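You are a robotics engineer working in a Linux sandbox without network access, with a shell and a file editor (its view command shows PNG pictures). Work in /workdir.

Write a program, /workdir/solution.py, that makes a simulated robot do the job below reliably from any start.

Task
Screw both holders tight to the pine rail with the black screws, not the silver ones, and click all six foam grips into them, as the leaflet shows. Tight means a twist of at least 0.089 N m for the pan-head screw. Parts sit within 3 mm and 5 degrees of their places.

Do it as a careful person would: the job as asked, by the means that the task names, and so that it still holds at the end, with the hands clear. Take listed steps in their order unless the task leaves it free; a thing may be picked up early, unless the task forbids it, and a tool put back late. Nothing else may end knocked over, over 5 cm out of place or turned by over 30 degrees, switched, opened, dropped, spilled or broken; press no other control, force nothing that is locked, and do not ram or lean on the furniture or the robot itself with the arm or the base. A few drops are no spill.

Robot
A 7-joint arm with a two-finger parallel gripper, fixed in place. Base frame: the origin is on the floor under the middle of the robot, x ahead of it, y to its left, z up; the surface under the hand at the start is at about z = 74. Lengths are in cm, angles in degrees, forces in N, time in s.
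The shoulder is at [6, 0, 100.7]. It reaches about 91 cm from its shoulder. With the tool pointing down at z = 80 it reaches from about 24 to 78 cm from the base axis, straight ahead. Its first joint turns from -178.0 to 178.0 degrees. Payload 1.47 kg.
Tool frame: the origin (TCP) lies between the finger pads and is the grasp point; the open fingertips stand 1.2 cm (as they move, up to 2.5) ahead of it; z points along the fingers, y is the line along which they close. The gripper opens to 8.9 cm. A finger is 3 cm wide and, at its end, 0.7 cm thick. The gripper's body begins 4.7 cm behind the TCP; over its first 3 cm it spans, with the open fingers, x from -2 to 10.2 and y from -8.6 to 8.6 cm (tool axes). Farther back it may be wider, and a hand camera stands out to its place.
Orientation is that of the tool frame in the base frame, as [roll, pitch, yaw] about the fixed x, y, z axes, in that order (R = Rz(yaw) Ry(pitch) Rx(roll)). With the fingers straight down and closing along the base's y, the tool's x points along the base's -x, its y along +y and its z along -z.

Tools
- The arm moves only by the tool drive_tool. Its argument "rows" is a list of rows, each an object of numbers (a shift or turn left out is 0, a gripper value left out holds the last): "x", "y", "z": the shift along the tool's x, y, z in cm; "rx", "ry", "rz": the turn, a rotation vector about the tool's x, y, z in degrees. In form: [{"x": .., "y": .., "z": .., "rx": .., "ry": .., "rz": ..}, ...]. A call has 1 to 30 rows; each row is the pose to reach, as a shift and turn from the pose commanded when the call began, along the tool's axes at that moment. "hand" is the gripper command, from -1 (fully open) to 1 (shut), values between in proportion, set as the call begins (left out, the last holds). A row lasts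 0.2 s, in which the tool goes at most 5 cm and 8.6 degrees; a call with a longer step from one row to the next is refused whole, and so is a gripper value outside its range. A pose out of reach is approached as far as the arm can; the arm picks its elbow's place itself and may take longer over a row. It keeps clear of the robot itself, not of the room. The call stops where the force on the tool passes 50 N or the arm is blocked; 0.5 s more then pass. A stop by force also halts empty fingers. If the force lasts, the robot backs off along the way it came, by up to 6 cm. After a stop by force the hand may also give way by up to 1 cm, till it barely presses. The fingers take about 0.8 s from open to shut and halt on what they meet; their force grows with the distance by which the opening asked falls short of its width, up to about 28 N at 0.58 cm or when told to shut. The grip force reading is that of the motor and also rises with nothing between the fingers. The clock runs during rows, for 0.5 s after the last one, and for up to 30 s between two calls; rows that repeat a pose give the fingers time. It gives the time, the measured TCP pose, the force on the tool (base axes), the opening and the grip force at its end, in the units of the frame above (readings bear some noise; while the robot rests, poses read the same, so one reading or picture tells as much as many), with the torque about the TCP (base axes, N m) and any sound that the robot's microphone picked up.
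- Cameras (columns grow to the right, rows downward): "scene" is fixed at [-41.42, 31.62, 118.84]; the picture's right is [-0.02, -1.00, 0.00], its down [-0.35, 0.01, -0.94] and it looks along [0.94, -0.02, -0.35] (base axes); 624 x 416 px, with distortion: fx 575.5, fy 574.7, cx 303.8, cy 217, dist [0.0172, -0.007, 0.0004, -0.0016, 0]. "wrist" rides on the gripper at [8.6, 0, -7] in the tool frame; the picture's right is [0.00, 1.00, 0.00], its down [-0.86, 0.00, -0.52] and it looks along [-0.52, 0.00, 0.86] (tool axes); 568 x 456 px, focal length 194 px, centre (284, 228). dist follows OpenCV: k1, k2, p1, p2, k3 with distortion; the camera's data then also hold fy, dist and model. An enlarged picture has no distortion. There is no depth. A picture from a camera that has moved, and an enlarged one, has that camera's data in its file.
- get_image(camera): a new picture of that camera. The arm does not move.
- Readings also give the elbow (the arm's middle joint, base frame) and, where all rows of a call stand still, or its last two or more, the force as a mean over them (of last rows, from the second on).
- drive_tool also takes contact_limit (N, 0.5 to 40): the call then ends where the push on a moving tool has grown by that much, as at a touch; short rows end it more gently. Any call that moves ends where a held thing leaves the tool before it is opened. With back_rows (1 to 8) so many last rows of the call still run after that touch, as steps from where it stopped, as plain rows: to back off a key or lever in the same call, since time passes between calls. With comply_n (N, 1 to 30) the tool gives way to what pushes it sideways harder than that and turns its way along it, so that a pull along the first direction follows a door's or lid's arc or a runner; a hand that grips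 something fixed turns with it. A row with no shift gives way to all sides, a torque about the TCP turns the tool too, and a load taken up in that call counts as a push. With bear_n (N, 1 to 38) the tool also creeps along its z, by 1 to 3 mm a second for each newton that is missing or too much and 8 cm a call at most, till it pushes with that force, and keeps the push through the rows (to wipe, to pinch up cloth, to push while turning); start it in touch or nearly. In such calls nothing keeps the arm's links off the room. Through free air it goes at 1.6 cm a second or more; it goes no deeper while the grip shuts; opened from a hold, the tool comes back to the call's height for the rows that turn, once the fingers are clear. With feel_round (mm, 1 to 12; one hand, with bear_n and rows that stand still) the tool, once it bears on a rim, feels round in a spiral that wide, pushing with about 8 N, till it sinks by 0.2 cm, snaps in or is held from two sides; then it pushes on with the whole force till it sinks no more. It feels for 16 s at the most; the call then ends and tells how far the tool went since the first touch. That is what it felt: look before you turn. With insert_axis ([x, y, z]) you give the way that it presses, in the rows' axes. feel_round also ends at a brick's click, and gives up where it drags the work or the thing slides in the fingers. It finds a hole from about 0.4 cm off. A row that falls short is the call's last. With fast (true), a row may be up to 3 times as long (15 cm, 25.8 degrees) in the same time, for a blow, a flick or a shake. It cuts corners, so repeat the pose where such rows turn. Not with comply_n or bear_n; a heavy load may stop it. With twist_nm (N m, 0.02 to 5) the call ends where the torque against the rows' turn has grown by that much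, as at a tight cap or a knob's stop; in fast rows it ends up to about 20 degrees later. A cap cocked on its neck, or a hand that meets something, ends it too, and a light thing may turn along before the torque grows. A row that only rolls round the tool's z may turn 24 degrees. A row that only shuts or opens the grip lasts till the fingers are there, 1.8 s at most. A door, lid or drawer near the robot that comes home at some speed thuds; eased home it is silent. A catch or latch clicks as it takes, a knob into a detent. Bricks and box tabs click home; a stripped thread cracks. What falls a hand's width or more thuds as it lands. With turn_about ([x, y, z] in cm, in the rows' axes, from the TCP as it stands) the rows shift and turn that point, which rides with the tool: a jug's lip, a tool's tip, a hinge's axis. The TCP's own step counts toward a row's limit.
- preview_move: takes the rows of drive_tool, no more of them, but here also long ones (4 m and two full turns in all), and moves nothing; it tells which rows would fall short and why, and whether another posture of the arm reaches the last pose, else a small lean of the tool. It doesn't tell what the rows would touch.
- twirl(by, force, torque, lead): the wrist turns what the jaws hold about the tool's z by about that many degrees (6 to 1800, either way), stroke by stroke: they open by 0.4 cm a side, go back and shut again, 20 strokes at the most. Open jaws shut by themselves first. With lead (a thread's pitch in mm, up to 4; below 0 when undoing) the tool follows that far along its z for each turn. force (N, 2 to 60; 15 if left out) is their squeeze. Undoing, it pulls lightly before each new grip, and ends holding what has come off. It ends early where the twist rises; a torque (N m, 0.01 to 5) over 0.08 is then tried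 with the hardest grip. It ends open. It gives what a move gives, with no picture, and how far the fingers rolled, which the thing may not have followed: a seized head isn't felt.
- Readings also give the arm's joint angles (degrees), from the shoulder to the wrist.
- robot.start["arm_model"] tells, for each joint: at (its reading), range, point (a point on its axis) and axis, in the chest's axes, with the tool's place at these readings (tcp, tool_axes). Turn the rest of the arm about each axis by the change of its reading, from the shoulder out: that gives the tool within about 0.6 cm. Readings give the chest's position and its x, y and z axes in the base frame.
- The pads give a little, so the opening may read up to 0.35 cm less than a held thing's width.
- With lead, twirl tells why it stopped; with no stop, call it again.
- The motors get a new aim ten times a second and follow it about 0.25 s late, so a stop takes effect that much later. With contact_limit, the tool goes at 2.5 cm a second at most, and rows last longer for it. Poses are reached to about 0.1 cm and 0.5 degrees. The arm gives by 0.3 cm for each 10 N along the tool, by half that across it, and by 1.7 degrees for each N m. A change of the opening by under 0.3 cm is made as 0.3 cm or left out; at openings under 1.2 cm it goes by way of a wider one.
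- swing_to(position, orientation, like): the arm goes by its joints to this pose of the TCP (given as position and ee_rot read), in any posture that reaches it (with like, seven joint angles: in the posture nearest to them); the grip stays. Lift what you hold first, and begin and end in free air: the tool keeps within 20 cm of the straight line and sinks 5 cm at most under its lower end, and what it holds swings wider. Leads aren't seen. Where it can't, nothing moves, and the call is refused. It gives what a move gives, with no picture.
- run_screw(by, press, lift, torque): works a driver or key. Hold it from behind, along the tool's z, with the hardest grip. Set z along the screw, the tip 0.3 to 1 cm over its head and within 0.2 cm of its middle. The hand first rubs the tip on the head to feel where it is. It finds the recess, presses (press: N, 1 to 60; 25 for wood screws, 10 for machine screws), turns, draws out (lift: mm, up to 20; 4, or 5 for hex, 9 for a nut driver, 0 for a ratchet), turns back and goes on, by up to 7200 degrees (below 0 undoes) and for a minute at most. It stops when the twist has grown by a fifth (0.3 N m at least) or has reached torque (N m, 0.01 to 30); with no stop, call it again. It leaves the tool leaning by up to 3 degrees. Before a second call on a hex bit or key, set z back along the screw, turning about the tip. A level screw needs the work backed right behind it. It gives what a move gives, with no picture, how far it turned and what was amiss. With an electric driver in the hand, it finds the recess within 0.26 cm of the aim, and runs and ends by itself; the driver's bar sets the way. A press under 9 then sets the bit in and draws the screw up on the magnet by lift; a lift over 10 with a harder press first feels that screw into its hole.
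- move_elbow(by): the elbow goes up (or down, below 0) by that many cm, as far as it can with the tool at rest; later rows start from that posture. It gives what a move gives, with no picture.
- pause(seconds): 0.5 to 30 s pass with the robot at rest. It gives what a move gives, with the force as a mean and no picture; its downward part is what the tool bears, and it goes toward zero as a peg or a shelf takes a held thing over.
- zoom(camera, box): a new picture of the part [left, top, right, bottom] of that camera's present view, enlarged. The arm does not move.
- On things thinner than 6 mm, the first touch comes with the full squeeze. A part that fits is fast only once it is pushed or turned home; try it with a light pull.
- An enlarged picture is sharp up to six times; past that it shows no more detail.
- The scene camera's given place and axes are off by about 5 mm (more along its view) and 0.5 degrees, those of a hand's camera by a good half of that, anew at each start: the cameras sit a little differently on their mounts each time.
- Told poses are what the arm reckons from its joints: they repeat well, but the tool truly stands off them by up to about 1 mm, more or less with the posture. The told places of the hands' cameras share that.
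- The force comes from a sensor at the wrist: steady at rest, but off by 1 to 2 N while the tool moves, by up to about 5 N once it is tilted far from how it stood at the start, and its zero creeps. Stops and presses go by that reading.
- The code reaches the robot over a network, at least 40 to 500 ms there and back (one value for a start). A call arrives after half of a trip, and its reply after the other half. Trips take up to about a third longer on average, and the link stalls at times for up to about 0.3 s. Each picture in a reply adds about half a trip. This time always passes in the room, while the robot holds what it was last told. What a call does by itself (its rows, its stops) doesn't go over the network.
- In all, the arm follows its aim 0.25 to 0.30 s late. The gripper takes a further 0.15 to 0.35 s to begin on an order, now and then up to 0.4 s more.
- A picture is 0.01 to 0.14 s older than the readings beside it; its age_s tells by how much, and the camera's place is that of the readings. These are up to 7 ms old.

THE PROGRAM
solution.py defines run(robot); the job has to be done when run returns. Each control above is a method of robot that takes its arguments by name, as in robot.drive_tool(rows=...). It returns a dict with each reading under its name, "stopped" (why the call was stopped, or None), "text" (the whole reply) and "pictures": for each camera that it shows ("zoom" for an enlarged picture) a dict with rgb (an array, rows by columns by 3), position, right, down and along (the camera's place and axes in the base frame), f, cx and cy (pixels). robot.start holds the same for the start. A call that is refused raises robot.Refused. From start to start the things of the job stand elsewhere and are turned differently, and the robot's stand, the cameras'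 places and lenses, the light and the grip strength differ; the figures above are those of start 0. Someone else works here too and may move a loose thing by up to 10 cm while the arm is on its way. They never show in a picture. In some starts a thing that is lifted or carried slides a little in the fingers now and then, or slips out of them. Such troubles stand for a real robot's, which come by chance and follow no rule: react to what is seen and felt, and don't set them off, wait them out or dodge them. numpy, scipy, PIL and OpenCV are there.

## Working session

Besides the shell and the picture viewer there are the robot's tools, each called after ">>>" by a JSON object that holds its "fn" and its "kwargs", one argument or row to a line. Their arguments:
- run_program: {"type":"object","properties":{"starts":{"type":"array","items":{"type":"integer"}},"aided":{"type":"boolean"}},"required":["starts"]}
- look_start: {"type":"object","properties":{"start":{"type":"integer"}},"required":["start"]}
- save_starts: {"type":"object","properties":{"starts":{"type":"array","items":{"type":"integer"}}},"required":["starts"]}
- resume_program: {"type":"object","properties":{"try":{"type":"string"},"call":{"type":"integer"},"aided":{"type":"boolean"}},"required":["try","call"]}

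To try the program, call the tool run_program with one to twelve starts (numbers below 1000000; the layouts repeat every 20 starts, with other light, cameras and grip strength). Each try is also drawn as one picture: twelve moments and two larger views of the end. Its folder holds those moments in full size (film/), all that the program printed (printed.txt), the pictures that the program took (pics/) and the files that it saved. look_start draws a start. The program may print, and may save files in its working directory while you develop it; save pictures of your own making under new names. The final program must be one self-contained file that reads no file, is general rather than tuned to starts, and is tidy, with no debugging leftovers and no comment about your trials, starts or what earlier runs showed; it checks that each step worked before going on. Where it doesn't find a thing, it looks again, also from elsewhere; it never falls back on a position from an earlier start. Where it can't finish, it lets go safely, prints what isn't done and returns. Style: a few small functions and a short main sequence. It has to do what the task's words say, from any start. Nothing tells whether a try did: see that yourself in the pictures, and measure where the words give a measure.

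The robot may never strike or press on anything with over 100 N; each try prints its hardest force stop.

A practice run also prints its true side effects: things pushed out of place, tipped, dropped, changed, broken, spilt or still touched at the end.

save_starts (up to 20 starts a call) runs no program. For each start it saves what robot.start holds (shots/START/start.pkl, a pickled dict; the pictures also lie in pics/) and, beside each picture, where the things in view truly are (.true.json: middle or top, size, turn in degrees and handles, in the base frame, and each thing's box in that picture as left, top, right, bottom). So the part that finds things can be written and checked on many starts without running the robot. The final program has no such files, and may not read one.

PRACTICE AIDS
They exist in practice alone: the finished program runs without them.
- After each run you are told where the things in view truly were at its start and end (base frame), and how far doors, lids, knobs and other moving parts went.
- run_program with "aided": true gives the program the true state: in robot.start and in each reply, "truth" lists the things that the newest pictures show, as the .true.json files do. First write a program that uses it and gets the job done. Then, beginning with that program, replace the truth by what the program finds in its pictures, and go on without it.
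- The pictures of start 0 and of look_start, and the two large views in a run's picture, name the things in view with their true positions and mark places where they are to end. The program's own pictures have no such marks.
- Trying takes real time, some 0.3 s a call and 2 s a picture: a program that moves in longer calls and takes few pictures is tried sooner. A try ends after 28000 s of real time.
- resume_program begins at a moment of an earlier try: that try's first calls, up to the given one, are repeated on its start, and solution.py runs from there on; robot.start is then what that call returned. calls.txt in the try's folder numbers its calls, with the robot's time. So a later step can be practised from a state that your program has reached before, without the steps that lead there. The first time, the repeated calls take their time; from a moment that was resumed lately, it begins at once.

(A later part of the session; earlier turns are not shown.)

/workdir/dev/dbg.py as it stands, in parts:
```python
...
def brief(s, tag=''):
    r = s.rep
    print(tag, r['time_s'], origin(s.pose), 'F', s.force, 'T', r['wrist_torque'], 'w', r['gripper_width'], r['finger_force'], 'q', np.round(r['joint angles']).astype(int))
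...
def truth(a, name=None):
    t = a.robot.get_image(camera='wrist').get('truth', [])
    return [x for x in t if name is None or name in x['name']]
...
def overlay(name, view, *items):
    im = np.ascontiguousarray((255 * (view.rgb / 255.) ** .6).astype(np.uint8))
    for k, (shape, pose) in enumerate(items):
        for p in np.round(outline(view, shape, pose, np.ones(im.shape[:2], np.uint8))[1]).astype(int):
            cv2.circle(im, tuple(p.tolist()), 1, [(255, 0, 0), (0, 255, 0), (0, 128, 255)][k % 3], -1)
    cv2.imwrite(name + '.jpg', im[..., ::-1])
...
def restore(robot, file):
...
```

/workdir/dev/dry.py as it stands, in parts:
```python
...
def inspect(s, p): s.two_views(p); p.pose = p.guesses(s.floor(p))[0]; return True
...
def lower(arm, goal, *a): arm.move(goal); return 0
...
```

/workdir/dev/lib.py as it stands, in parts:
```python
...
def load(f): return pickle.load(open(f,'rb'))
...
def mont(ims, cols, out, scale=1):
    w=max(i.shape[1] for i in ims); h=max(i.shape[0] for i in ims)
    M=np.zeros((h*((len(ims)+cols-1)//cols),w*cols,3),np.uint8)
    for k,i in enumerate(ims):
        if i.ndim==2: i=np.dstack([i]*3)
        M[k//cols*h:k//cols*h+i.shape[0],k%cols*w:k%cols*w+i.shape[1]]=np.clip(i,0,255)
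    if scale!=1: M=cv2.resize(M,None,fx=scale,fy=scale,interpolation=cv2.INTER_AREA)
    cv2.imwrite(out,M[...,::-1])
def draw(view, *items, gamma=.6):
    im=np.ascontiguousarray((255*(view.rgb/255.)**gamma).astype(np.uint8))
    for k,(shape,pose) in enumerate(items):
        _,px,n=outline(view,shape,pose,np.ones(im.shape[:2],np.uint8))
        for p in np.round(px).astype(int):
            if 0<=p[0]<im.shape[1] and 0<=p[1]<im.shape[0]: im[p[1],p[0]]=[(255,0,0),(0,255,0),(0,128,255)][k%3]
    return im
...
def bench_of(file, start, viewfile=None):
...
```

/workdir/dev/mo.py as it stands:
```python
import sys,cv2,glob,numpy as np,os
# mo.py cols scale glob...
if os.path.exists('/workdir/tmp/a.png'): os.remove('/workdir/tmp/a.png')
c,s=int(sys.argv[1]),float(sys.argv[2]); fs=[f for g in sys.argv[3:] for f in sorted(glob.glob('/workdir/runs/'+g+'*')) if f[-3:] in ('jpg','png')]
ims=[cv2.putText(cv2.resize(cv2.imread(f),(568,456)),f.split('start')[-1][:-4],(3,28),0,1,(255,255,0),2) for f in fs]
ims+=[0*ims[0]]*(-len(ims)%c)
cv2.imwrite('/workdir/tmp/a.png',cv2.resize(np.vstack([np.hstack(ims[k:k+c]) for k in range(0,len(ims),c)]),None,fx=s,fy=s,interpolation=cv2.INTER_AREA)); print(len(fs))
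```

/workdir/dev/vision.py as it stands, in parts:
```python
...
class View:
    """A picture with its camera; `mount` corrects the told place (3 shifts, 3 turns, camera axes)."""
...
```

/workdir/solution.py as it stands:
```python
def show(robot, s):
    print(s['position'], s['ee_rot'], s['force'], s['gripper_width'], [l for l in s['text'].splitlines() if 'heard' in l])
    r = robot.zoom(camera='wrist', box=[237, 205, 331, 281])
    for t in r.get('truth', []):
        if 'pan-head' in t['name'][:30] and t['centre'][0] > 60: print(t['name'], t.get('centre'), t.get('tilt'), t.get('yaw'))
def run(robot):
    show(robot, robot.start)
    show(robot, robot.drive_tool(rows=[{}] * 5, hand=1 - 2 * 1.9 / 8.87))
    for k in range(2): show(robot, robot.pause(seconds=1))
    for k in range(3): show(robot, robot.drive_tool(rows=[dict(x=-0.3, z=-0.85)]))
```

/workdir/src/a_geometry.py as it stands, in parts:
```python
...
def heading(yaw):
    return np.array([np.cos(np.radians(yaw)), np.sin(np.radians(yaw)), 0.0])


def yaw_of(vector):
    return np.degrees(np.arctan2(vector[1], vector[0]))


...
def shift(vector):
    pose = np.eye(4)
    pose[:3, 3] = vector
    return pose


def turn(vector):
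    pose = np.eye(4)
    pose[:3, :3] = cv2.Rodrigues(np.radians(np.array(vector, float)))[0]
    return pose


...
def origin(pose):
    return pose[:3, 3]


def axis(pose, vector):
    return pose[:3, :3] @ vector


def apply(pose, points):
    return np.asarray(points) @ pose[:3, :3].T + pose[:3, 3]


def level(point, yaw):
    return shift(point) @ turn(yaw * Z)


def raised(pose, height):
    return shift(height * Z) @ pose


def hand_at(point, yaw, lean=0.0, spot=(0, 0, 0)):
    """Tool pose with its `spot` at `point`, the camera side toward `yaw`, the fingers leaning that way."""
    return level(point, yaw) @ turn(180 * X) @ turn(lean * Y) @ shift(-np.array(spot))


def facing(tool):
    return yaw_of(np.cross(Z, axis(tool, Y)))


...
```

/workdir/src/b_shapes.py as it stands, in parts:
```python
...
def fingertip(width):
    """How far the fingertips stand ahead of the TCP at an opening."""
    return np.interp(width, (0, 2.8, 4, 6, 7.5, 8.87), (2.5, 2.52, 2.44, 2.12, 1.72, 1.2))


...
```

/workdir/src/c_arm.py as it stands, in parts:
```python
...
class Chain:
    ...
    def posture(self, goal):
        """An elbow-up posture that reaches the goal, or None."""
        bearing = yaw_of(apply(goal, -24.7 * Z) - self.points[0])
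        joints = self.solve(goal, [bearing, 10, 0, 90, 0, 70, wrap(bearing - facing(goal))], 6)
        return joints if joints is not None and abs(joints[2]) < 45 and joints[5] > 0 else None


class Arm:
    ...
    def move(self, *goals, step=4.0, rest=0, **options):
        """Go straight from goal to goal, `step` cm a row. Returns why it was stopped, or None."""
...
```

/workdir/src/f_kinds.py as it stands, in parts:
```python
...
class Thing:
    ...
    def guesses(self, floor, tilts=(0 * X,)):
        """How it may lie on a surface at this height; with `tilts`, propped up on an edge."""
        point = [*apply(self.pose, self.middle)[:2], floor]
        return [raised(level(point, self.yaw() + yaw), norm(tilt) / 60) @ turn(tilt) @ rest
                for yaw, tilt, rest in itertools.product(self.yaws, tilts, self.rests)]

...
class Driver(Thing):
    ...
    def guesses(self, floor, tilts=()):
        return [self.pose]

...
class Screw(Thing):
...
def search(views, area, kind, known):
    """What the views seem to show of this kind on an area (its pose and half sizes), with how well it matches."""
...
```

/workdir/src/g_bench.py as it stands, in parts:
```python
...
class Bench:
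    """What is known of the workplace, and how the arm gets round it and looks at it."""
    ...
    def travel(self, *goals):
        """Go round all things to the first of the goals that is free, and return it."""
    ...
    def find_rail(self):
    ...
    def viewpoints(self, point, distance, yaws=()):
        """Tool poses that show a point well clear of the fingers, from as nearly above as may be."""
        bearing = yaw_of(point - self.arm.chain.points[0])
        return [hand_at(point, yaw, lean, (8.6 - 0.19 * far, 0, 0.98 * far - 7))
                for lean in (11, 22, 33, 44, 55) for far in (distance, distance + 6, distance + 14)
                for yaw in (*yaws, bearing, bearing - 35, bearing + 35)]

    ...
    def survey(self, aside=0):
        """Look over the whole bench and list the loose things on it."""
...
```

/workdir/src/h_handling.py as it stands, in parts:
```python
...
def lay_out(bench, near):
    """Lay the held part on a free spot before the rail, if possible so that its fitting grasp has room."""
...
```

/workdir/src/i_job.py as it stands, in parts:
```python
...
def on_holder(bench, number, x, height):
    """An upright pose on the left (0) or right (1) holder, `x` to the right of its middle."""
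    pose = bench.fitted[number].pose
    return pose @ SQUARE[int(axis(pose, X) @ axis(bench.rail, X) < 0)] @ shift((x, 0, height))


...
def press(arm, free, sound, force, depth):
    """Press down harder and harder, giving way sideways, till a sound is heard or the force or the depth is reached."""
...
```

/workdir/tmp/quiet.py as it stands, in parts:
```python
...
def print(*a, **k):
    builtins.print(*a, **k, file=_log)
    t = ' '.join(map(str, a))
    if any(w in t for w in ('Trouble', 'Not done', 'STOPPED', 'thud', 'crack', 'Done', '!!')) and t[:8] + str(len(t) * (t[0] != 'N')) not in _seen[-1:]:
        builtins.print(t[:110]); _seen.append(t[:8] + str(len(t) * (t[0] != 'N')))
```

```bash
cd /workdir && cat > dev/recal.py <<'E'
# recal.py RUN : replay find_rail + first survey on the saved pictures -> tmp/RUN.pkl
exec(open('/workdir/dev/lib.py').read())
import json, os
run = sys.argv[1]; n = int(run.split('start')[-1])
files = sorted(glob.glob(f'/workdir/runs/{run}/pics/*.png'), key=lambda f: int(os.path.basename(f).split('_')[0]))[2:]
def pic(f):
    d = json.load(open(f[:-3] + 'json')); d['rgb'] = cv2.imread(f)[..., ::-1].copy()
    for k in ('position', 'right', 'down', 'along'): d[k] = np.array(d[k])
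    return d
st = load(f'/workdir/shots/{n}/start.pkl')
b = Bench(Arm(types.SimpleNamespace(start=st))); it = iter(files)
def follow(s, poses, hand=None, **o): s.pose = poses[-1]; q = s.chain.posture(s.pose); s.joints = s.joints if q is None else q
def swing(s, g, q): s.pose, s.joints = g, q
def look(s, *a):
    v = View(pic(next(it)), s.mount, s.pose, s.width); e = norm(apply(s.pose, (8.6, 0, -7)) - v.eye); assert e < 2, e
    return v
Arm.follow, Arm.swing, Arm.look = follow, swing, look
b.find_rail(); b.survey()
d = {k: v for k, v in vars(b).items() if k not in ('arm', 'loose', 'fitted', 'held')}
fit = [('Holder', dict(pose=b.rail @ shift((x, 0, SEAT)), shape=SUNK_HOLDER)) for x in HOLDER_AT]
pickle.dump(dict(d=d, st={k: st[k] for k in ('arm_model', 'chest position')}, mount=b.arm.mount, held=None, fitted=fit,
    loose=[(type(p).__name__, vars(p)) for p in b.loose if not isinstance(p, Holder)]), open(f'/workdir/tmp/{run}.pkl', 'wb'))
print(b.arm.mount, origin(b.rail), len(b.loose))
E
grep -h "^  top" runs/0[67]*/log.txt | awk '{printf "%.1f\n", $2}' | sort -n | uniq -c | tr '\n' ' '; uniq -c runs/075_start104/printed.txt;  awk 'NR>=520 {d=$2-p; p=$2; printf "%s%s:%.1f ", ($4=="zoom"?"Z":""), $1, d}' runs/075_start104/calls.txt | grep -o "Z[0-9]*" | tr '\n' ' '
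```

```text
      5 -0.1      42 -0.0      29 0.0      26 0.1       1 0.2       1 Trouble: a holder has been moved.
      2 Trouble: stopped in row 9: the held thing left the tool; the commanded pose is now the measured one.
      5 Trouble: a foam grip has not clicked.
Z533 Z535 Z537 Z538 Z557 Z559 Z561 Z585 Z587 Z590 Z603 Z607 Z612 Z621 Z638 Z641 Z646 Z655 Z674 Z677 Z680 Z697 Z699 Z703 Z712 Z729 Z732 Z735 Z749 Z754 Z757 Z766 Z787 Z790 Z794 Z808 Z809 Z811 Z812 Z816 Z820 Z825 Z827 Z830 Z834 Z837 Z838 Z840 Z841 Z845 Z847 Z851 Z865 Z868 Z874 Z883 Z909 Z910 Z912 Z913 Z917 Z922 Z927 Z930 Z932 Z936 Z939 Z940 Z943 Z944 Z958 Z959 Z962 Z963 Z967 Z971 Z975 Z977 Z979 Z983 Z986 Z987 Z990 Z991 Z1005 Z1006 Z1008 Z1009 Z1013 Z1017 Z1022 Z1025 Z1027 Z1031 Z1033 Z1034 Z1037 Z1038 Z1051 Z1052 Z1054 Z1055 Z1059 Z1063 Z1068 Z1070 Z1073 Z1077 Z1080 Z1081 Z1086 Z1087 Z1098 Z1099 Z1102 Z1103 Z1107 Z1111 Z1115 Z1118 Z1121 Z1126 Z1128 Z1129 Z1131 Z1132 Z1145 Z1148 Z1152 Z1166 Z1171 Z1174 Z1183 
```

>>> {"fn": "save_starts", "kwargs": {
  "starts": [102,103,104,115]
}}

```text
shots/102: start.pkl, pics/000_scene.true.json, pics/000_wrist.true.json
shots/103: start.pkl, pics/000_scene.true.json, pics/000_wrist.true.json
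shots/104: start.pkl, pics/000_scene.true.json, pics/000_wrist.true.json
shots/115: start.pkl, pics/000_scene.true.json, pics/000_wrist.true.json
```

```bash
cd /workdir && for n in 102 103 104 115; do python dev/recal.py 075_start$n 2>&1 | tail -1 & done; wait; awk 'NR>=865 && NR<=910 {d=$2-p; p=$2; printf "%s%s:%.1f ", ($4=="zoom"?"Z":""), $1, d}' runs/075_start104/calls.txt; grep -B30 -A40 "not clicked" runs/072_start27/log.txt | grep -v "scores\|travel" | cut -c1-110 | head -60
```

```text
[-0.05 -0.07 -0.33  0.    0.15 -0.16] [45.47 35.15 73.99] 13
[-0.01 -0.21 -0.88 -0.4  -0.24  0.19] [48.93 31.63 74.  ] 13
[-0.2  -0.1  -0.34 -0.03  0.24  0.1 ] [59.57 28.1  73.96] 13
[ 0.16 -0.4   0.24 -0.16 -0.32  0.12] [45.47 42.25 73.97] 13
Z865:1383.8 866:2.3 867:1.0 Z868:0.0 869:2.9 870:1.1 871:6.6 872:2.0 873:1.3 Z874:0.1 875:0.9 876:2.0 877:1.7 878:2.0 879:1.2 880:1.9 881:5.6 882:2.3 Z883:0.1 884:1.2 885:1.4 886:2.9 887:1.6 888:2.0 889:1.6 890:2.2 891:6.6 892:2.8 893:1.2 894:1.1 895:1.8 896:1.0 897:1.8 898:2.8 899:2.7 900:2.8 901:2.8 902:2.8 903:1.8 904:1.4 905:3.0 906:1.0 907:1.1 908:1.0 Z909:0.1 Z910:0.1   fit 550 foam g 2 0.78 [-0.   -0.1   0.02] [179.  -0.   0.] err [-0.03  0.13  0.04] tilt 90
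  notch [ 0.    0.   -0.1  -0.08]
  take foam grip -0.1 0 4.2 5.8 [ 0.  0. -1.]
  fit 555 foam g 1 0.64 [ 0.02  0.06 -0.06] [-0.  0. -0.] err [0.02 0.07 0.02] tilt 90
  lowered 0.03
  fit 575 foam g 2 0.8 [ 0.05 -0.07 -0.03] [ 0.  0. -0.] err [ 0.07  0.13 -0.05] tilt 90
  notch [ 0.83  0.04 -0.09  0.08]
  fit 578 foam g 1 0.98 [-0.03  0.08 -0.06] [-0.  0. -0.] err [ 0.17  0.11 -0.02] tilt 90
  lowered -0.01
  fit 587 holder 1 0.92 [0.07 0.04 0.  ] [ 0.  0. -0.] err [0.08 0.01 0.03] tilt 0
  home 0 [0.08 0.01] 0.62
  home 1 [0.14 0.01] 1.02
  home 2 [-0.06  0.06] 0.97
  home 3 [-0.03 -0.19] 0.94
  home 4 [0.03 0.16] 0.59
  entry [ 0.05 -0.01  0.64] 2.29 5.3
  eased 2.29 5.9
STAGE drop_foam 0 -5.2 call 607 time 1058.5 cpu 26
  top 0.2
  pressing 0 0.0 [-0.4   0.13  1.01] [-0.17 -0.07  0.02]
  pressing 1 -0.01 [-0.9  -1.65  5.13] [-0.2  -0.08  0.01]
  pressing 2 -0.02 [-1.8  -1.65  9.46] [-0.24 -0.03 -0.01]
  pressing 3 -0.03 [-4.01 -3.35 14.51] [-0.28  0.01 -0.01]
  pressing 4 -0.05 [-4.96 -3.37 18.83] [-0.31  0.08 -0.02]
  pressing 5 -0.09 [-4.82 -4.61 21.71] [-0.35  0.08  0.04]
  pressing 6 -0.12 [-5.8  -4.66 26.04] [-0.34  0.12  0.  ]
  pressing 7 -0.15 [-6.91 -4.84 30.44] [-0.38  0.16 -0.01]
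  pressing 8 -0.19 [-5.91 -4.75 32.91] [-0.37  0.15  0.01]
  pressing 9 -0.22 [-5.4  -5.05 36.97] [-0.37  0.12  0.04]
  foam err [0.11 0.03 0.03] tilt 1
Trouble: a foam grip has not clicked.
survey 664 leafle 1,17; screwd 36,8; holder ; foam g -43,12 -29,10 -39,4 -37,-5 -45,-5; screw ;
  top 0.05
  pressing 0 0.0 [0.24 0.21 0.03] [-0.15 -0.09  0.01]
  pressing 1 -0.03 [-1.93 -1.66  5.38] [-0.15 -0.08  0.  ]
  pressing 2 -0.04 [-2.87 -1.79  9.41] [-0.12 -0.07 -0.01]
  pressing 3 -0.05 [-4.27 -2.88 12.86] [-0.15 -0.02 -0.01]
  pressing 4 -0.08 [-3.51 -2.78 16.86] [-0.24  0.06 -0.01]
    675 heard: snap
  pressing 5 -0.09 [-4.17 -2.67 21.24] [-0.31  0.15 -0.03]
    676 heard: pop
  foam err [0.11 0.03 0.13] tilt 0
Trouble: a foam grip has not clicked.
survey 717 leafle 1,17; screwd 36,8; holder ; foam g -43,12 -29,10 -39,4 -36,-5 -45,-4; screw ;
  top -0.03
  pressing 0 0.0 [-0.3   0.47  0.55] [-0.13 -0.11  0.  ]
    723 heard: snap
  pressing 1 -0.01 [-2.2  -0.81  5.54] [-0.16 -0.08  0.01]
  foam err [0.11 0.03 0.13] tilt 0
STAGE click_foam 0 -5.2 call 725 time 1252.3 cpu 33
  fit 730 foam g 2 0.81 [-0.03 -0.01  0.05] [-2. -0.  0.] err [-0.03  0.12  0.07] tilt 90
  notch [ 0.05  0.53  0.1  -0.09]
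  take foam grip -1.6 0 2.8 4.4 [ 0. -0. -1.]
  fit 733 foam g 1 0.99 [ 0.02  0.05 -0.  ] [0. 0. 0.] err [-0.    0.08  0.04] tilt 90
  lowered 0.03
  fit 749 foam g 2 0.83 [-0.01 -0.06 -0.  ] [-0.  0. -0.] err [0.04 0.11 0.  ] tilt 90
  notch [ 0.6  -0.03  0.01  0.  ]
  fit 752 foam g 1 0.87 [-0.01  0.08 -0.03] [-0. -0.  0.] err [0.07 0.03 0.01] tilt 90
  lowered 0.02
  fit 761 holder 1 0.96 [0.06 0.07 0.  ] [ 0.  0. -0.] err [0.01 0.09 0.03] tilt 0
```

```bash
cd /workdir && cat > tmp/t.py <<'E'
QUIET = ['hole', 'fit', 'scores']
def run(robot):
    b = restore(robot, '/workdir/tmp/075_start104.pkl'); a = b.arm
    a.brief()
    p = origin(inverse(b.rail) @ a.pose); print(p)
    number = int(p[0] > 0); x = min(SLOT_AT, key=lambda x: abs(x + HOLDER_AT[number] - p[0]))
    b.loose = b.loose[:1]
    place = on_holder(b, number, x, SLOT_FLOOR + 2.1)
    b.travel(*b.viewpoints(origin(place) + 2 * Z, 16, (facing(a.pose),)))
    overlay('top', a.look(origin(place) + 2 * Z, 3), (FOAM, place))
    for t in truth(a):
        if 'centre' in t and norm(t['centre'] - origin(place)) < 7: print(t['name'], apply(inverse(place), t['centre']), t['yaw'], t['tilt'])
    print(yaw_of(axis(b.rail, X)))
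E
cat src/*.py dev/dbg.py tmp/t.py > solution.py
```

```text
(no output)
```

>>> {"fn": "resume_program", "kwargs": {
  "try": "075_start104",
  "call": 905,
  "aided": true
}}

```text
start 104: the program ran to its end; ended at 1472 s after 5 calls; force stops 0; side effects: none; picture: runs/083_start104/film.png
truly, at the start (base frame, cm): three-slot holder middle [45.2, 50.8, 77.0], turned -39.0 degrees; three-slot holder middle [56.0, 12.1, 77.0], turned 134.0 degrees; foam grip middle [13.8, 38.1, 75.3], turned 145.0 degrees; foam grip middle [15.1, 56.2, 75.3], turned 1.0 degrees; foam grip middle [21.0, 73.1, 75.3], turned -23.0 degrees; foam grip middle [35.8, 67.3, 75.3], turned 158.0 degrees; foam grip middle [3.4, 67.4, 75.3], turned 122.0 degrees; foam grip middle [16.1, 45.0, 75.3], turned -165.0 degrees; pan-head screw middle [43.9, 14.3, 74.3], turned 154.0 degrees; pan-head screw middle [40.0, 11.6, 74.3], turned -97.0 degrees; screw block middle [58.5, 0.8, 75.1], turned -45.0 degrees; electric cross screwdriver middle [78.4, 22.5, 89.9], turned -69.0 degrees; way bar (green end pushed in: it drives in; red: o middle [77.9, 22.3, 84.8], slid to 0.5 (shut -0.5, open 0.5); rack top rail middle [45.5, 35.1, 75.9], turned -45.0 degrees
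truly, at the end (base frame, cm): three-slot holder middle [37.2, 43.2, 80.5], turned -45.0 degrees; three-slot holder middle [53.5, 27.0, 80.5], turned 135.0 degrees; foam grip middle [37.2, 43.2, 81.2], turned 135.0 degrees; foam grip middle [49.8, 30.7, 81.2], turned -45.0 degrees; foam grip middle [53.5, 27.0, 81.2], turned -41.0 degrees; foam grip middle [40.9, 39.5, 81.2], turned 135.0 degrees; foam grip middle [3.4, 67.4, 75.3], turned 122.0 degrees; foam grip middle [33.5, 46.9, 81.2], turned 135.0 degrees; pan-head screw middle [43.8, 36.7, 77.4], turned -123.0 degrees; pan-head screw middle [60.1, 20.4, 77.4], turned -77.0 degrees; rack top rail middle [45.3, 35.1, 75.9], turned -45.0 degrees; electric cross screwdriver middle [78.3, 22.4, 89.9], turned -69.0 degrees; way bar (green end pushed in: it drives in; red: o middle [77.9, 22.3, 84.8], slid to 0.5 (shut -0.5, open 0.5); screw block middle [58.5, 0.8, 75.1], turned -45.0 degrees; tool block middle [78.5, 22.6, 77.5], turned -69.0 degrees; leaflet middle [64.5, 56.6, 87.3], turned -41.0 degrees
truly, parts that move: way bar (green end pushed in: it drives in; red: o slides from -5 (shut) to 5 (open) mm: 5 at the start, 5 to 5 on the way, 5 at the end; electric cross screwdriver shaft turns from 0 (shut) to 360 (open) degrees: -8984.5 at the start, -8984.5 to -8984.5 on the way, -8984.5 at the end
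 1468.9 [ 54.7    0.39 106.37] F [-0.4  -0.13  0.34] T [0.01, -0.05, 0.0] w 0.0 22.6 q [ 14  -7 -13 112  -2  65   1]
[ 31.08 -18.08  32.38]
three-slot holder [-5.26 -0.09 -0.79] 135.0 0
foam grip [-5.26 -0.09 -0.09] -41.0 0
pan-head screw [ 4.07 -0.1  -3.89] -77.0 0
-44.94073474033774
```

View /workdir/runs/082_start104/top.jpg

```text
The path /workdir/runs/082_start104/top.jpg does not exist. Please provide a valid path.
```

```bash
cd /workdir && cat > tmp/t.py <<'E'
QUIET = ['hole', 'fit', 'scores']
def run(robot):
    b = restore(robot, '/workdir/tmp/075_start104.pkl'); a = b.arm
    number, x = 1, 0
    b.loose = b.loose[:1]
    for h in b.fitted: h.pose = h.pose @ shift((-0.06, -0.09, 0))
    place = on_holder(b, number, x, SLOT_FLOOR + 2.1)
    def show(n):
        overlay(n, a.look(origin(place) + 2 * Z, 3), (FOAM, place))
        for t in truth(a, 'foam'):
            if 'centre' in t and norm(t['centre'] - origin(place)) < 2: print(t['name'], apply(inverse(place), t['centre']), t['yaw'], t['tilt'])
    b.travel(*b.viewpoints(origin(place) + 2 * Z, 16, (45,)))
    show('top')
    top = raised(place, 2.1)
    over = b.travel(*(raised(top, 4) @ hand_at(0 * Z, yaw, 0, fingertip(0) * Z) for yaw in (90, -90)))
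    a.move(raised(over, -3), step=1, rest=3)
    free = a.force
    print(lower(a, raised(over, -4), 4))
    press(a, free, 'snap', 18, 1)
    show('p')
    for d in (4, -8, 4):
        a.move(raised(a.pose, -0.5) @ turn(d * Z), rest=4); a.brief(); show(f'p{d}')
E
cat src/*.py dev/dbg.py tmp/t.py > solution.py
```

```text
(no output)
```

>>> {"fn": "resume_program", "kwargs": {
  "try": "075_start104",
  "call": 905,
  "aided": true
}}

```text
start 104: the program ran to its end; ended at 1491 s after 23 calls; force stops 0; side effects: hr grip3 is still touched; picture: runs/084_start104/film.png
truly, at the start (base frame, cm): three-slot holder middle [45.2, 50.8, 77.0], turned -39.0 degrees; three-slot holder middle [56.0, 12.1, 77.0], turned 134.0 degrees; foam grip middle [13.8, 38.1, 75.3], turned 145.0 degrees; foam grip middle [15.1, 56.2, 75.3], turned 1.0 degrees; foam grip middle [21.0, 73.1, 75.3], turned -23.0 degrees; foam grip middle [35.8, 67.3, 75.3], turned 158.0 degrees; foam grip middle [3.4, 67.4, 75.3], turned 122.0 degrees; foam grip middle [16.1, 45.0, 75.3], turned -165.0 degrees; pan-head screw middle [43.9, 14.3, 74.3], turned 154.0 degrees; pan-head screw middle [40.0, 11.6, 74.3], turned -97.0 degrees; screw block middle [58.5, 0.8, 75.1], turned -45.0 degrees; electric cross screwdriver middle [78.4, 22.5, 89.9], turned -69.0 degrees; way bar (green end pushed in: it drives in; red: o middle [77.9, 22.3, 84.8], slid to 0.5 (shut -0.5, open 0.5); rack top rail middle [45.5, 35.1, 75.9], turned -45.0 degrees
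truly, at the end (base frame, cm): three-slot holder middle [37.2, 43.2, 80.5], turned -45.0 degrees; three-slot holder middle [53.5, 27.0, 80.5], turned 135.0 degrees; foam grip middle [37.2, 43.2, 81.2], turned 135.0 degrees; foam grip middle [49.8, 30.7, 81.2], turned -45.0 degrees; foam grip middle [53.5, 27.0, 81.2], turned -41.0 degrees; foam grip middle [40.9, 39.5, 81.2], turned 135.0 degrees; foam grip middle [3.4, 67.4, 75.3], turned 122.0 degrees; foam grip middle [33.5, 46.9, 81.2], turned 135.0 degrees; pan-head screw middle [46.9, 33.6, 77.4], turned 102.0 degrees; pan-head screw middle [43.8, 36.7, 77.4], turned -123.0 degrees; pan-head screw middle [60.1, 20.4, 77.4], turned -77.0 degrees; rack top rail middle [45.3, 35.1, 75.9], turned -45.0 degrees; electric cross screwdriver middle [78.3, 22.4, 89.9], turned -69.0 degrees; tool block middle [78.5, 22.6, 77.5], turned -69.0 degrees; screw block middle [58.5, 0.8, 75.1], turned -45.0 degrees; leaflet middle [64.5, 56.6, 87.3], turned -41.0 degrees
truly, parts that move: way bar (green end pushed in: it drives in; red: o slides from -5 (shut) to 5 (open) mm: 5 at the start, 5 to 5 on the way, 5 at the end; electric cross screwdriver shaft turns from 0 (shut) to 360 (open) degrees: -8984.5 at the start, -8984.5 to -8984.5 on the way, -8984.5 at the end
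foam grip [-0.   -0.   -0.09] -41.0 0
-0.03994070268795724
  pressing 0 0.0 [-0.1  -0.18  0.01] [ 0.05 -0.1   0.03]
  pressing 1 -0.07 [-1.35 -0.84  3.68] [-0.02 -0.01  0.02]
    10 heard: snap
  pressing 2 -0.08 [-3.59 -2.11  8.7 ] [-0.06  0.06  0.02]
foam grip [-0.   -0.   -0.09] -41.0 0
 1486.7 [53.63 27.02 85.75] F [-4.32 -2.58 15.6 ] T [-0.2, 0.18, 0.06] w 0.0 21.8 q [ 32  22  -3 108   2  51 -13]
foam grip [-0.   -0.   -0.09] -41.0 0
 1488.7 [53.55 27.19 85.76] F [-9.   -3.47 23.11] T [-0.22, 0.28, -0.16] w 0.0 21.9 q [ 31  22  -2 107   1  51 -20]
foam grip [-0.   -0.   -0.09] -41.0 0
 1490.5 [53.64 27.11 85.75] F [-9.5  -5.41 29.91] T [-0.38, 0.4, 0.13] w 0.0 22.3 q [ 32  22  -2 107   1  51 -16]
foam grip [-0.   -0.   -0.09] -41.0 0
```

```bash
cd /workdir && python dev/mo.py 3 0.7 084_start104/top 084_start104/p.jp 084_start104/p-8
```

```text
3
```

View /workdir/tmp/a.png

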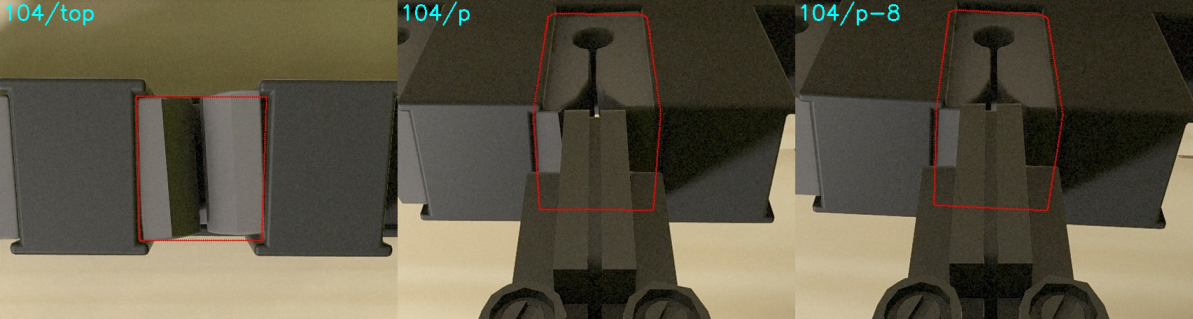

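```bash
cd /workdir && python - <<'E'
import glob,re,numpy as np
for f in sorted(glob.glob('runs/0[6-7]*/log.txt')):
    cur=[]; out=[]; t=[]; F=None
    for l in open(f):
        if l.startswith('  home'): cur.append(l.split()[-1])
        if l.startswith('  pressing'): F=[float(x) for x in l[l.index('[')+1:l.index(']')].split()]
        if l.startswith('STAGE'):
            if l.split()[1]=='drop_foam' and cur: out.append('/'.join(cur[-3:]))
            if l.split()[1]=='click_foam' and out: out[-1]+='(%d,%d)'%(F[2],np.hypot(*F[:2]))
            if l.split()[1]=='put_driver_back' and cur: t=cur
            cur=[]
    if out: print(f[5:-8],*out,'|',*t)
E
```

```text
062_start23 -0.2(5,1) -0.12(6,1) -0.2(5,1) 1.08/-0.09(5,1) -0.11(6,2) -0.16(6,2) | 1.19 1.19 1.19 1.17 0.66 1.17 1.19 1.18 1.19 -0.23
062_start24 -0.23(7,3) -0.27(6,1) -0.16(0,0) -0.16(6,2) -0.19(6,3) -0.15(6,3) | 1.18 1.03 1.06 1.21 0.21
062_start26 -0.14(1,0) -0.16(5,2) -0.19(1,1) -0.17(7,3) -0.22(5,1) -0.14(7,3) | 1.22 1.21 1.21 1.22 1.15 1.21 1.21 0.59 1.21 1.21 1.22 1.22 -0.13
062_start28 -0.26(7,2) -0.15(8,2) 0.27(2,1) -0.23(2,1) 0.15(8,2) -0.22(6,2) | 1.18 1.17 1.17 1.16 1.17 1.16 0.17
062_start32 -0.17(7,2) -0.17(3,1) -0.17(7,2) -0.19(7,2) -0.19(6,0) -0.17(5,1) | 1.22 1.25 1.22 1.26 0.71 1.27 1.24 1.03 1.25 1.22 1.25 1.63 1.54 1.67 1.63 1.64 1.25 1.22 1.24 1.23 1.24 1.25 1.24 1.26 1.25 1.23 1.26 1.26 0.68 1.25 1.27 1.27 1.26 1.29 1.28 1.26 1.27 1.27 1.27 1.26 1.28 1.28 1.27 1.27 0.79 1.3 1.29 1.29 1.23 1.23 1.25 1.21 1.26 1.24 1.23 1.15 1.24 1.24 1.25 1.23 -0.1 1.25 1.26 1.25 1.23 1.22 1.23 1.22 1.22 1.21 1.22 1.24 1.22 -0.21
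062_start35 0.51(5,2) 1.2/-0.17(1,0) 1.38/0.16(6,2) -0.2(8,1) 0.12(6,1) 1.14/1.15/-0.01(8,3) | 1.18 1.08 1.17 1.16 0.66 1.18 1.18 1.18 1.19 -0.19 1.13 1.12 1.13 1.14 0.9 1.15 1.13 1.15 1.13 -0.19 1.19 1.18 1.18 1.21 0.64 1.17 0.93 1.2 1.2 0.66 1.21 1.19 1.21 1.18 0.61 1.19 1.35 1.34 1.35 1.35 1.35 1.38 1.34 1.33 1.37 1.14 1.35 1.35 1.36 1.35 0.71 1.63 1.22 1.21 1.19 1.22 1.23 1.22 1.22 1.22 1.2 0.64 1.23 1.23 1.24 1.21 0.65 1.23 1.21 1.18 1.19 1.19 1.16 1.2 1.19 1.17 1.73 1.73 1.71 1.73 1.72 1.73 1.73 1.71 1.42 1.44 1.42 1.43 1.42 1.44 1.42 1.45 1.44 0.42 0.95 -0.16
062_start36 -0.2(6,2) -0.2(6,1) -0.2(2,0) -0.17(9,4) -0.21(6,2) -0.25(5,1) | 0.67 0.17
072_start25 -0.21(7,1) -0.2(7,3) 1.01/0.19(6,1) -0.08(7,2) -0.19(6,2) | 0.09
072_start27 0.97/0.94/0.59(5,2) 0.38(8,2) -0.13(7,3) -0.25(8,3) -0.14(6,1) -0.06(7,1) | -0.16
072_start30 -0.2(7,1) -0.18(6,2) -0.11(6,1) -0.19(7,2) -0.08(7,3) -0.2(6,1) | 0.73 -0.15
072_start31 -0.18(1,1) -0.18(7,3) -0.14(7,3) -0.12(6,2) -0.16(6,2) -0.16(8,2) | -0.19
072_start33 -0.11(6,3) 0.01(6,1) -0.21(6,1) -0.15(6,1) -0.16(6,0) -0.17(6,1) | 1.58 1.48 1.58 1.6 -0.21
072_start34 -0.19(7,2) -0.19(1,0) -0.13(7,2) -0.11(6,1) 1.5/1.49/0.08(6,1) -0.21(6,1) | 1.59 1.56 1.62 1.61 -0.19 -0.23
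072_start37 -0.22(6,2) -0.16(7,2) -0.17(6,1) -0.2(36,6) -0.24(6,2) -0.24(4,0) | 0.65 -0.14
072_start38 -0.18(6,3) -0.17(7,2) -0.2(7,2) -0.25(1,1) -0.25(7,2) -0.17(5,1) | -0.15
072_start39 -0.18(5,1) -0.18(7,3) -0.18(7,3) 1.19/1.05/-0.2(6,2) -0.2(6,2) -0.13(6,1) | -0.14
072_start49 -0.14(2,1) -0.14(6,1) -0.18(7,3) -0.16(1,0) 0.52(6,1) -0.18(6,1) | -0.13
```

```bash
cd /workdir && cat > tmp/x.py <<'E'
exec(open('/workdir/dev/lib.py').read())
import json
def pv(run, n, b):
    f = f'/workdir/runs/{run}/pics/{n}_zoom.png'
    d = json.load(open(f[:-3] + 'json')); d['rgb'] = cv2.imread(f)[..., ::-1].copy()
    for k in ('position', 'right', 'down', 'along'): d[k] = np.array(d[k])
    c = b.arm.camera; C = shift(d['position']); C[:3, :3] = np.array([d['right'], d['down'], d['along']]).T
    C0 = shift(c.eye); C0[:3, :3] = c.axes.T
    return View(d, b.arm.mount, C @ inverse(C0) @ c.tool, 2)
b = bench_of('/workdir/tmp/075_start103.pkl', 103); b.loose = b.loose[:1]
ims = []
for ns in ((567, 570), (590, 594), (635, 638)):
    vs = [pv('075_start103', n, b) for n in ns]
    v = vs[0]; ray = np.r_[(np.array([284, 228]) - v.middle) / v.f, 1] @ v.axes; p = v.eye + ray * (74.35 - v.eye[2]) / ray[2]
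    found = search(vs, (shift([*p[:2], 74]), 2.5, 2.5), Screw, [])
    print(ns, [(origin(s.pose), round(m, 2)) for s, m in found])
    for yaw in (0, 60, 120):
        s = Screw(level([*p[:2], 74], yaw) @ Screw.rests[0])
        one = b.fit(s, vs, s.guesses(74), s.loose, .44, 0)
        s = Screw(level([*p[:2], 74], yaw) @ Screw.rests[0]); t = time.time()
        gs = [shift(.45 * heading(a)) @ level([*p[:2], 74], a + k) @ Screw.rests[0] for a in range(yaw, yaw + 360, 45) for k in (90, -90)]
        print(yaw, round(one, 2), round(b.fit(s, vs, gs, s.loose, .44, 0), 2), origin(s.pose), round(time.time() - t, 1))
        ims.append(draw(vs[0], (SCREW, s.pose))[100:360, 150:420])
mont(ims, 5, '/workdir/tmp/a.png')
E
python tmp/x.py
```

```text
(567, 570) [(array([61.37, -1.99, 74.47]), np.float32(0.8)), (array([61.65, -2.99, 74.47]), np.float32(0.76))]
0 0.33 0.44 [60.42 -2.44 74.41] 0.5
60 0.3 0.46 [60.43 -2.44 74.42] 0.4
120 0.32 0.38 [60.54 -2.38 74.41] 0.4
(590, 594) [(array([38.19, 29.94, 74.47]), np.float32(0.66)), (array([38.45, 31.16, 74.47]), np.float32(0.35))]
0 0.23 0.73 [38.44 28.77 74.44] 0.4
60 0.32 0.72 [38.44 28.77 74.44] 0.4
120 0.26 0.74 [38.58 31.   74.45] 0.4
(635, 638) [(array([38.69, 30.47, 74.47]), np.float32(0.71))]
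0 0.3 0.63 [38.59 30.99 74.47] 0.4
60 0.36 0.63 [38.59 30.99 74.46] 0.4
120 0.32 0.62 [38.59 30.99 74.46] 0.4
```

View /workdir/tmp/a.png

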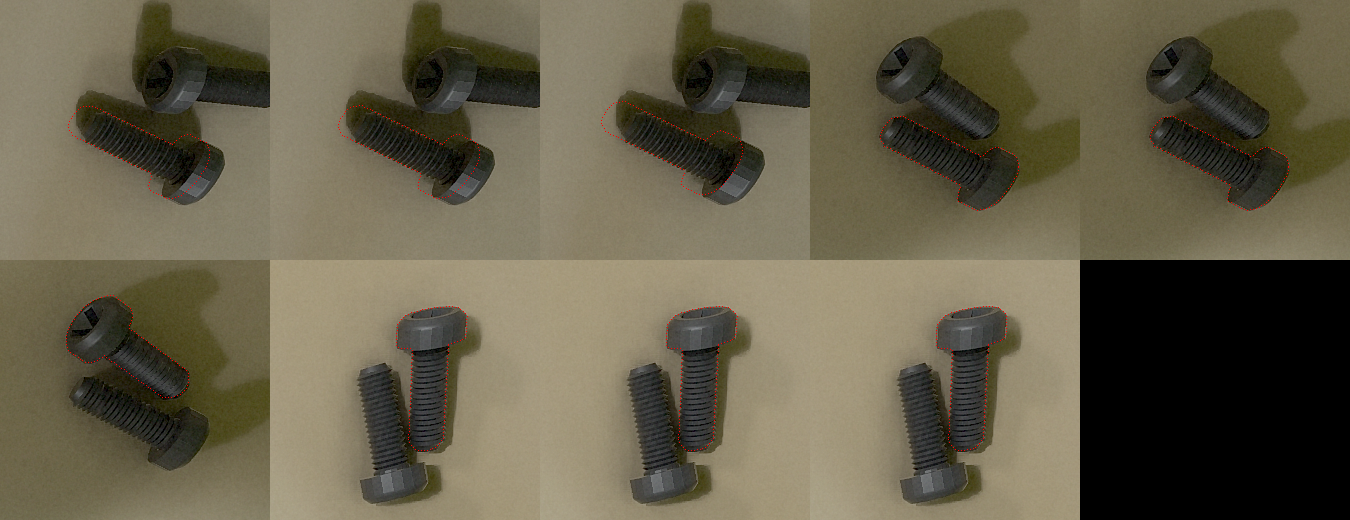

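```bash
cd /workdir && python - <<'E'
s=open('tmp/x.py').read(); exec(s[:s.index('ims = []')])
vs=[pv('075_start103', n, b) for n in (635,638)]; h=pv('075_start103',642,b)
print(origin(inverse(b.rail)@h.tool), facing(h.tool), axis(h.tool,Z))
b.two_views=lambda p: vs
for yaw in range(0,180,15):
    sc=Screw(level((38.5,29.85,74),yaw)@Screw.rests[0]); b.loose=b.loose[:1]+[sc]; b.held=None
    try: k=b.inspect(sc)
    except Trouble as e: continue
    b.fit(sc,[h],[sc.pose],sc.lying,.5,.22)
    b.arm.pose=raised(h.tool,-1.6); b.held,b.grasp,b.span=sc,inverse(sc.pose)@b.arm.pose,.9
    b.arm.pose=raised(b.arm.pose,2); b.arm.joints=b.arm.chain.posture(b.arm.pose); b.arm.width=1.3
    def carry(bench,places,o):
        print(yaw,k,axis(sc.pose,Z),len(places)); raise Trouble
    try: lay_out(b,sc.pose)
    except Trouble: pass
E
```

```text
[  3.13 -12.71   4.24] 88.91173343388705 [ 0.01 -0.   -1.  ]
75 False [ 0.09 -0.95 -0.29] 0
90 False [ 0.19  0.94 -0.3 ] 8
105 False [ 0.13 -0.94 -0.31] 0
```

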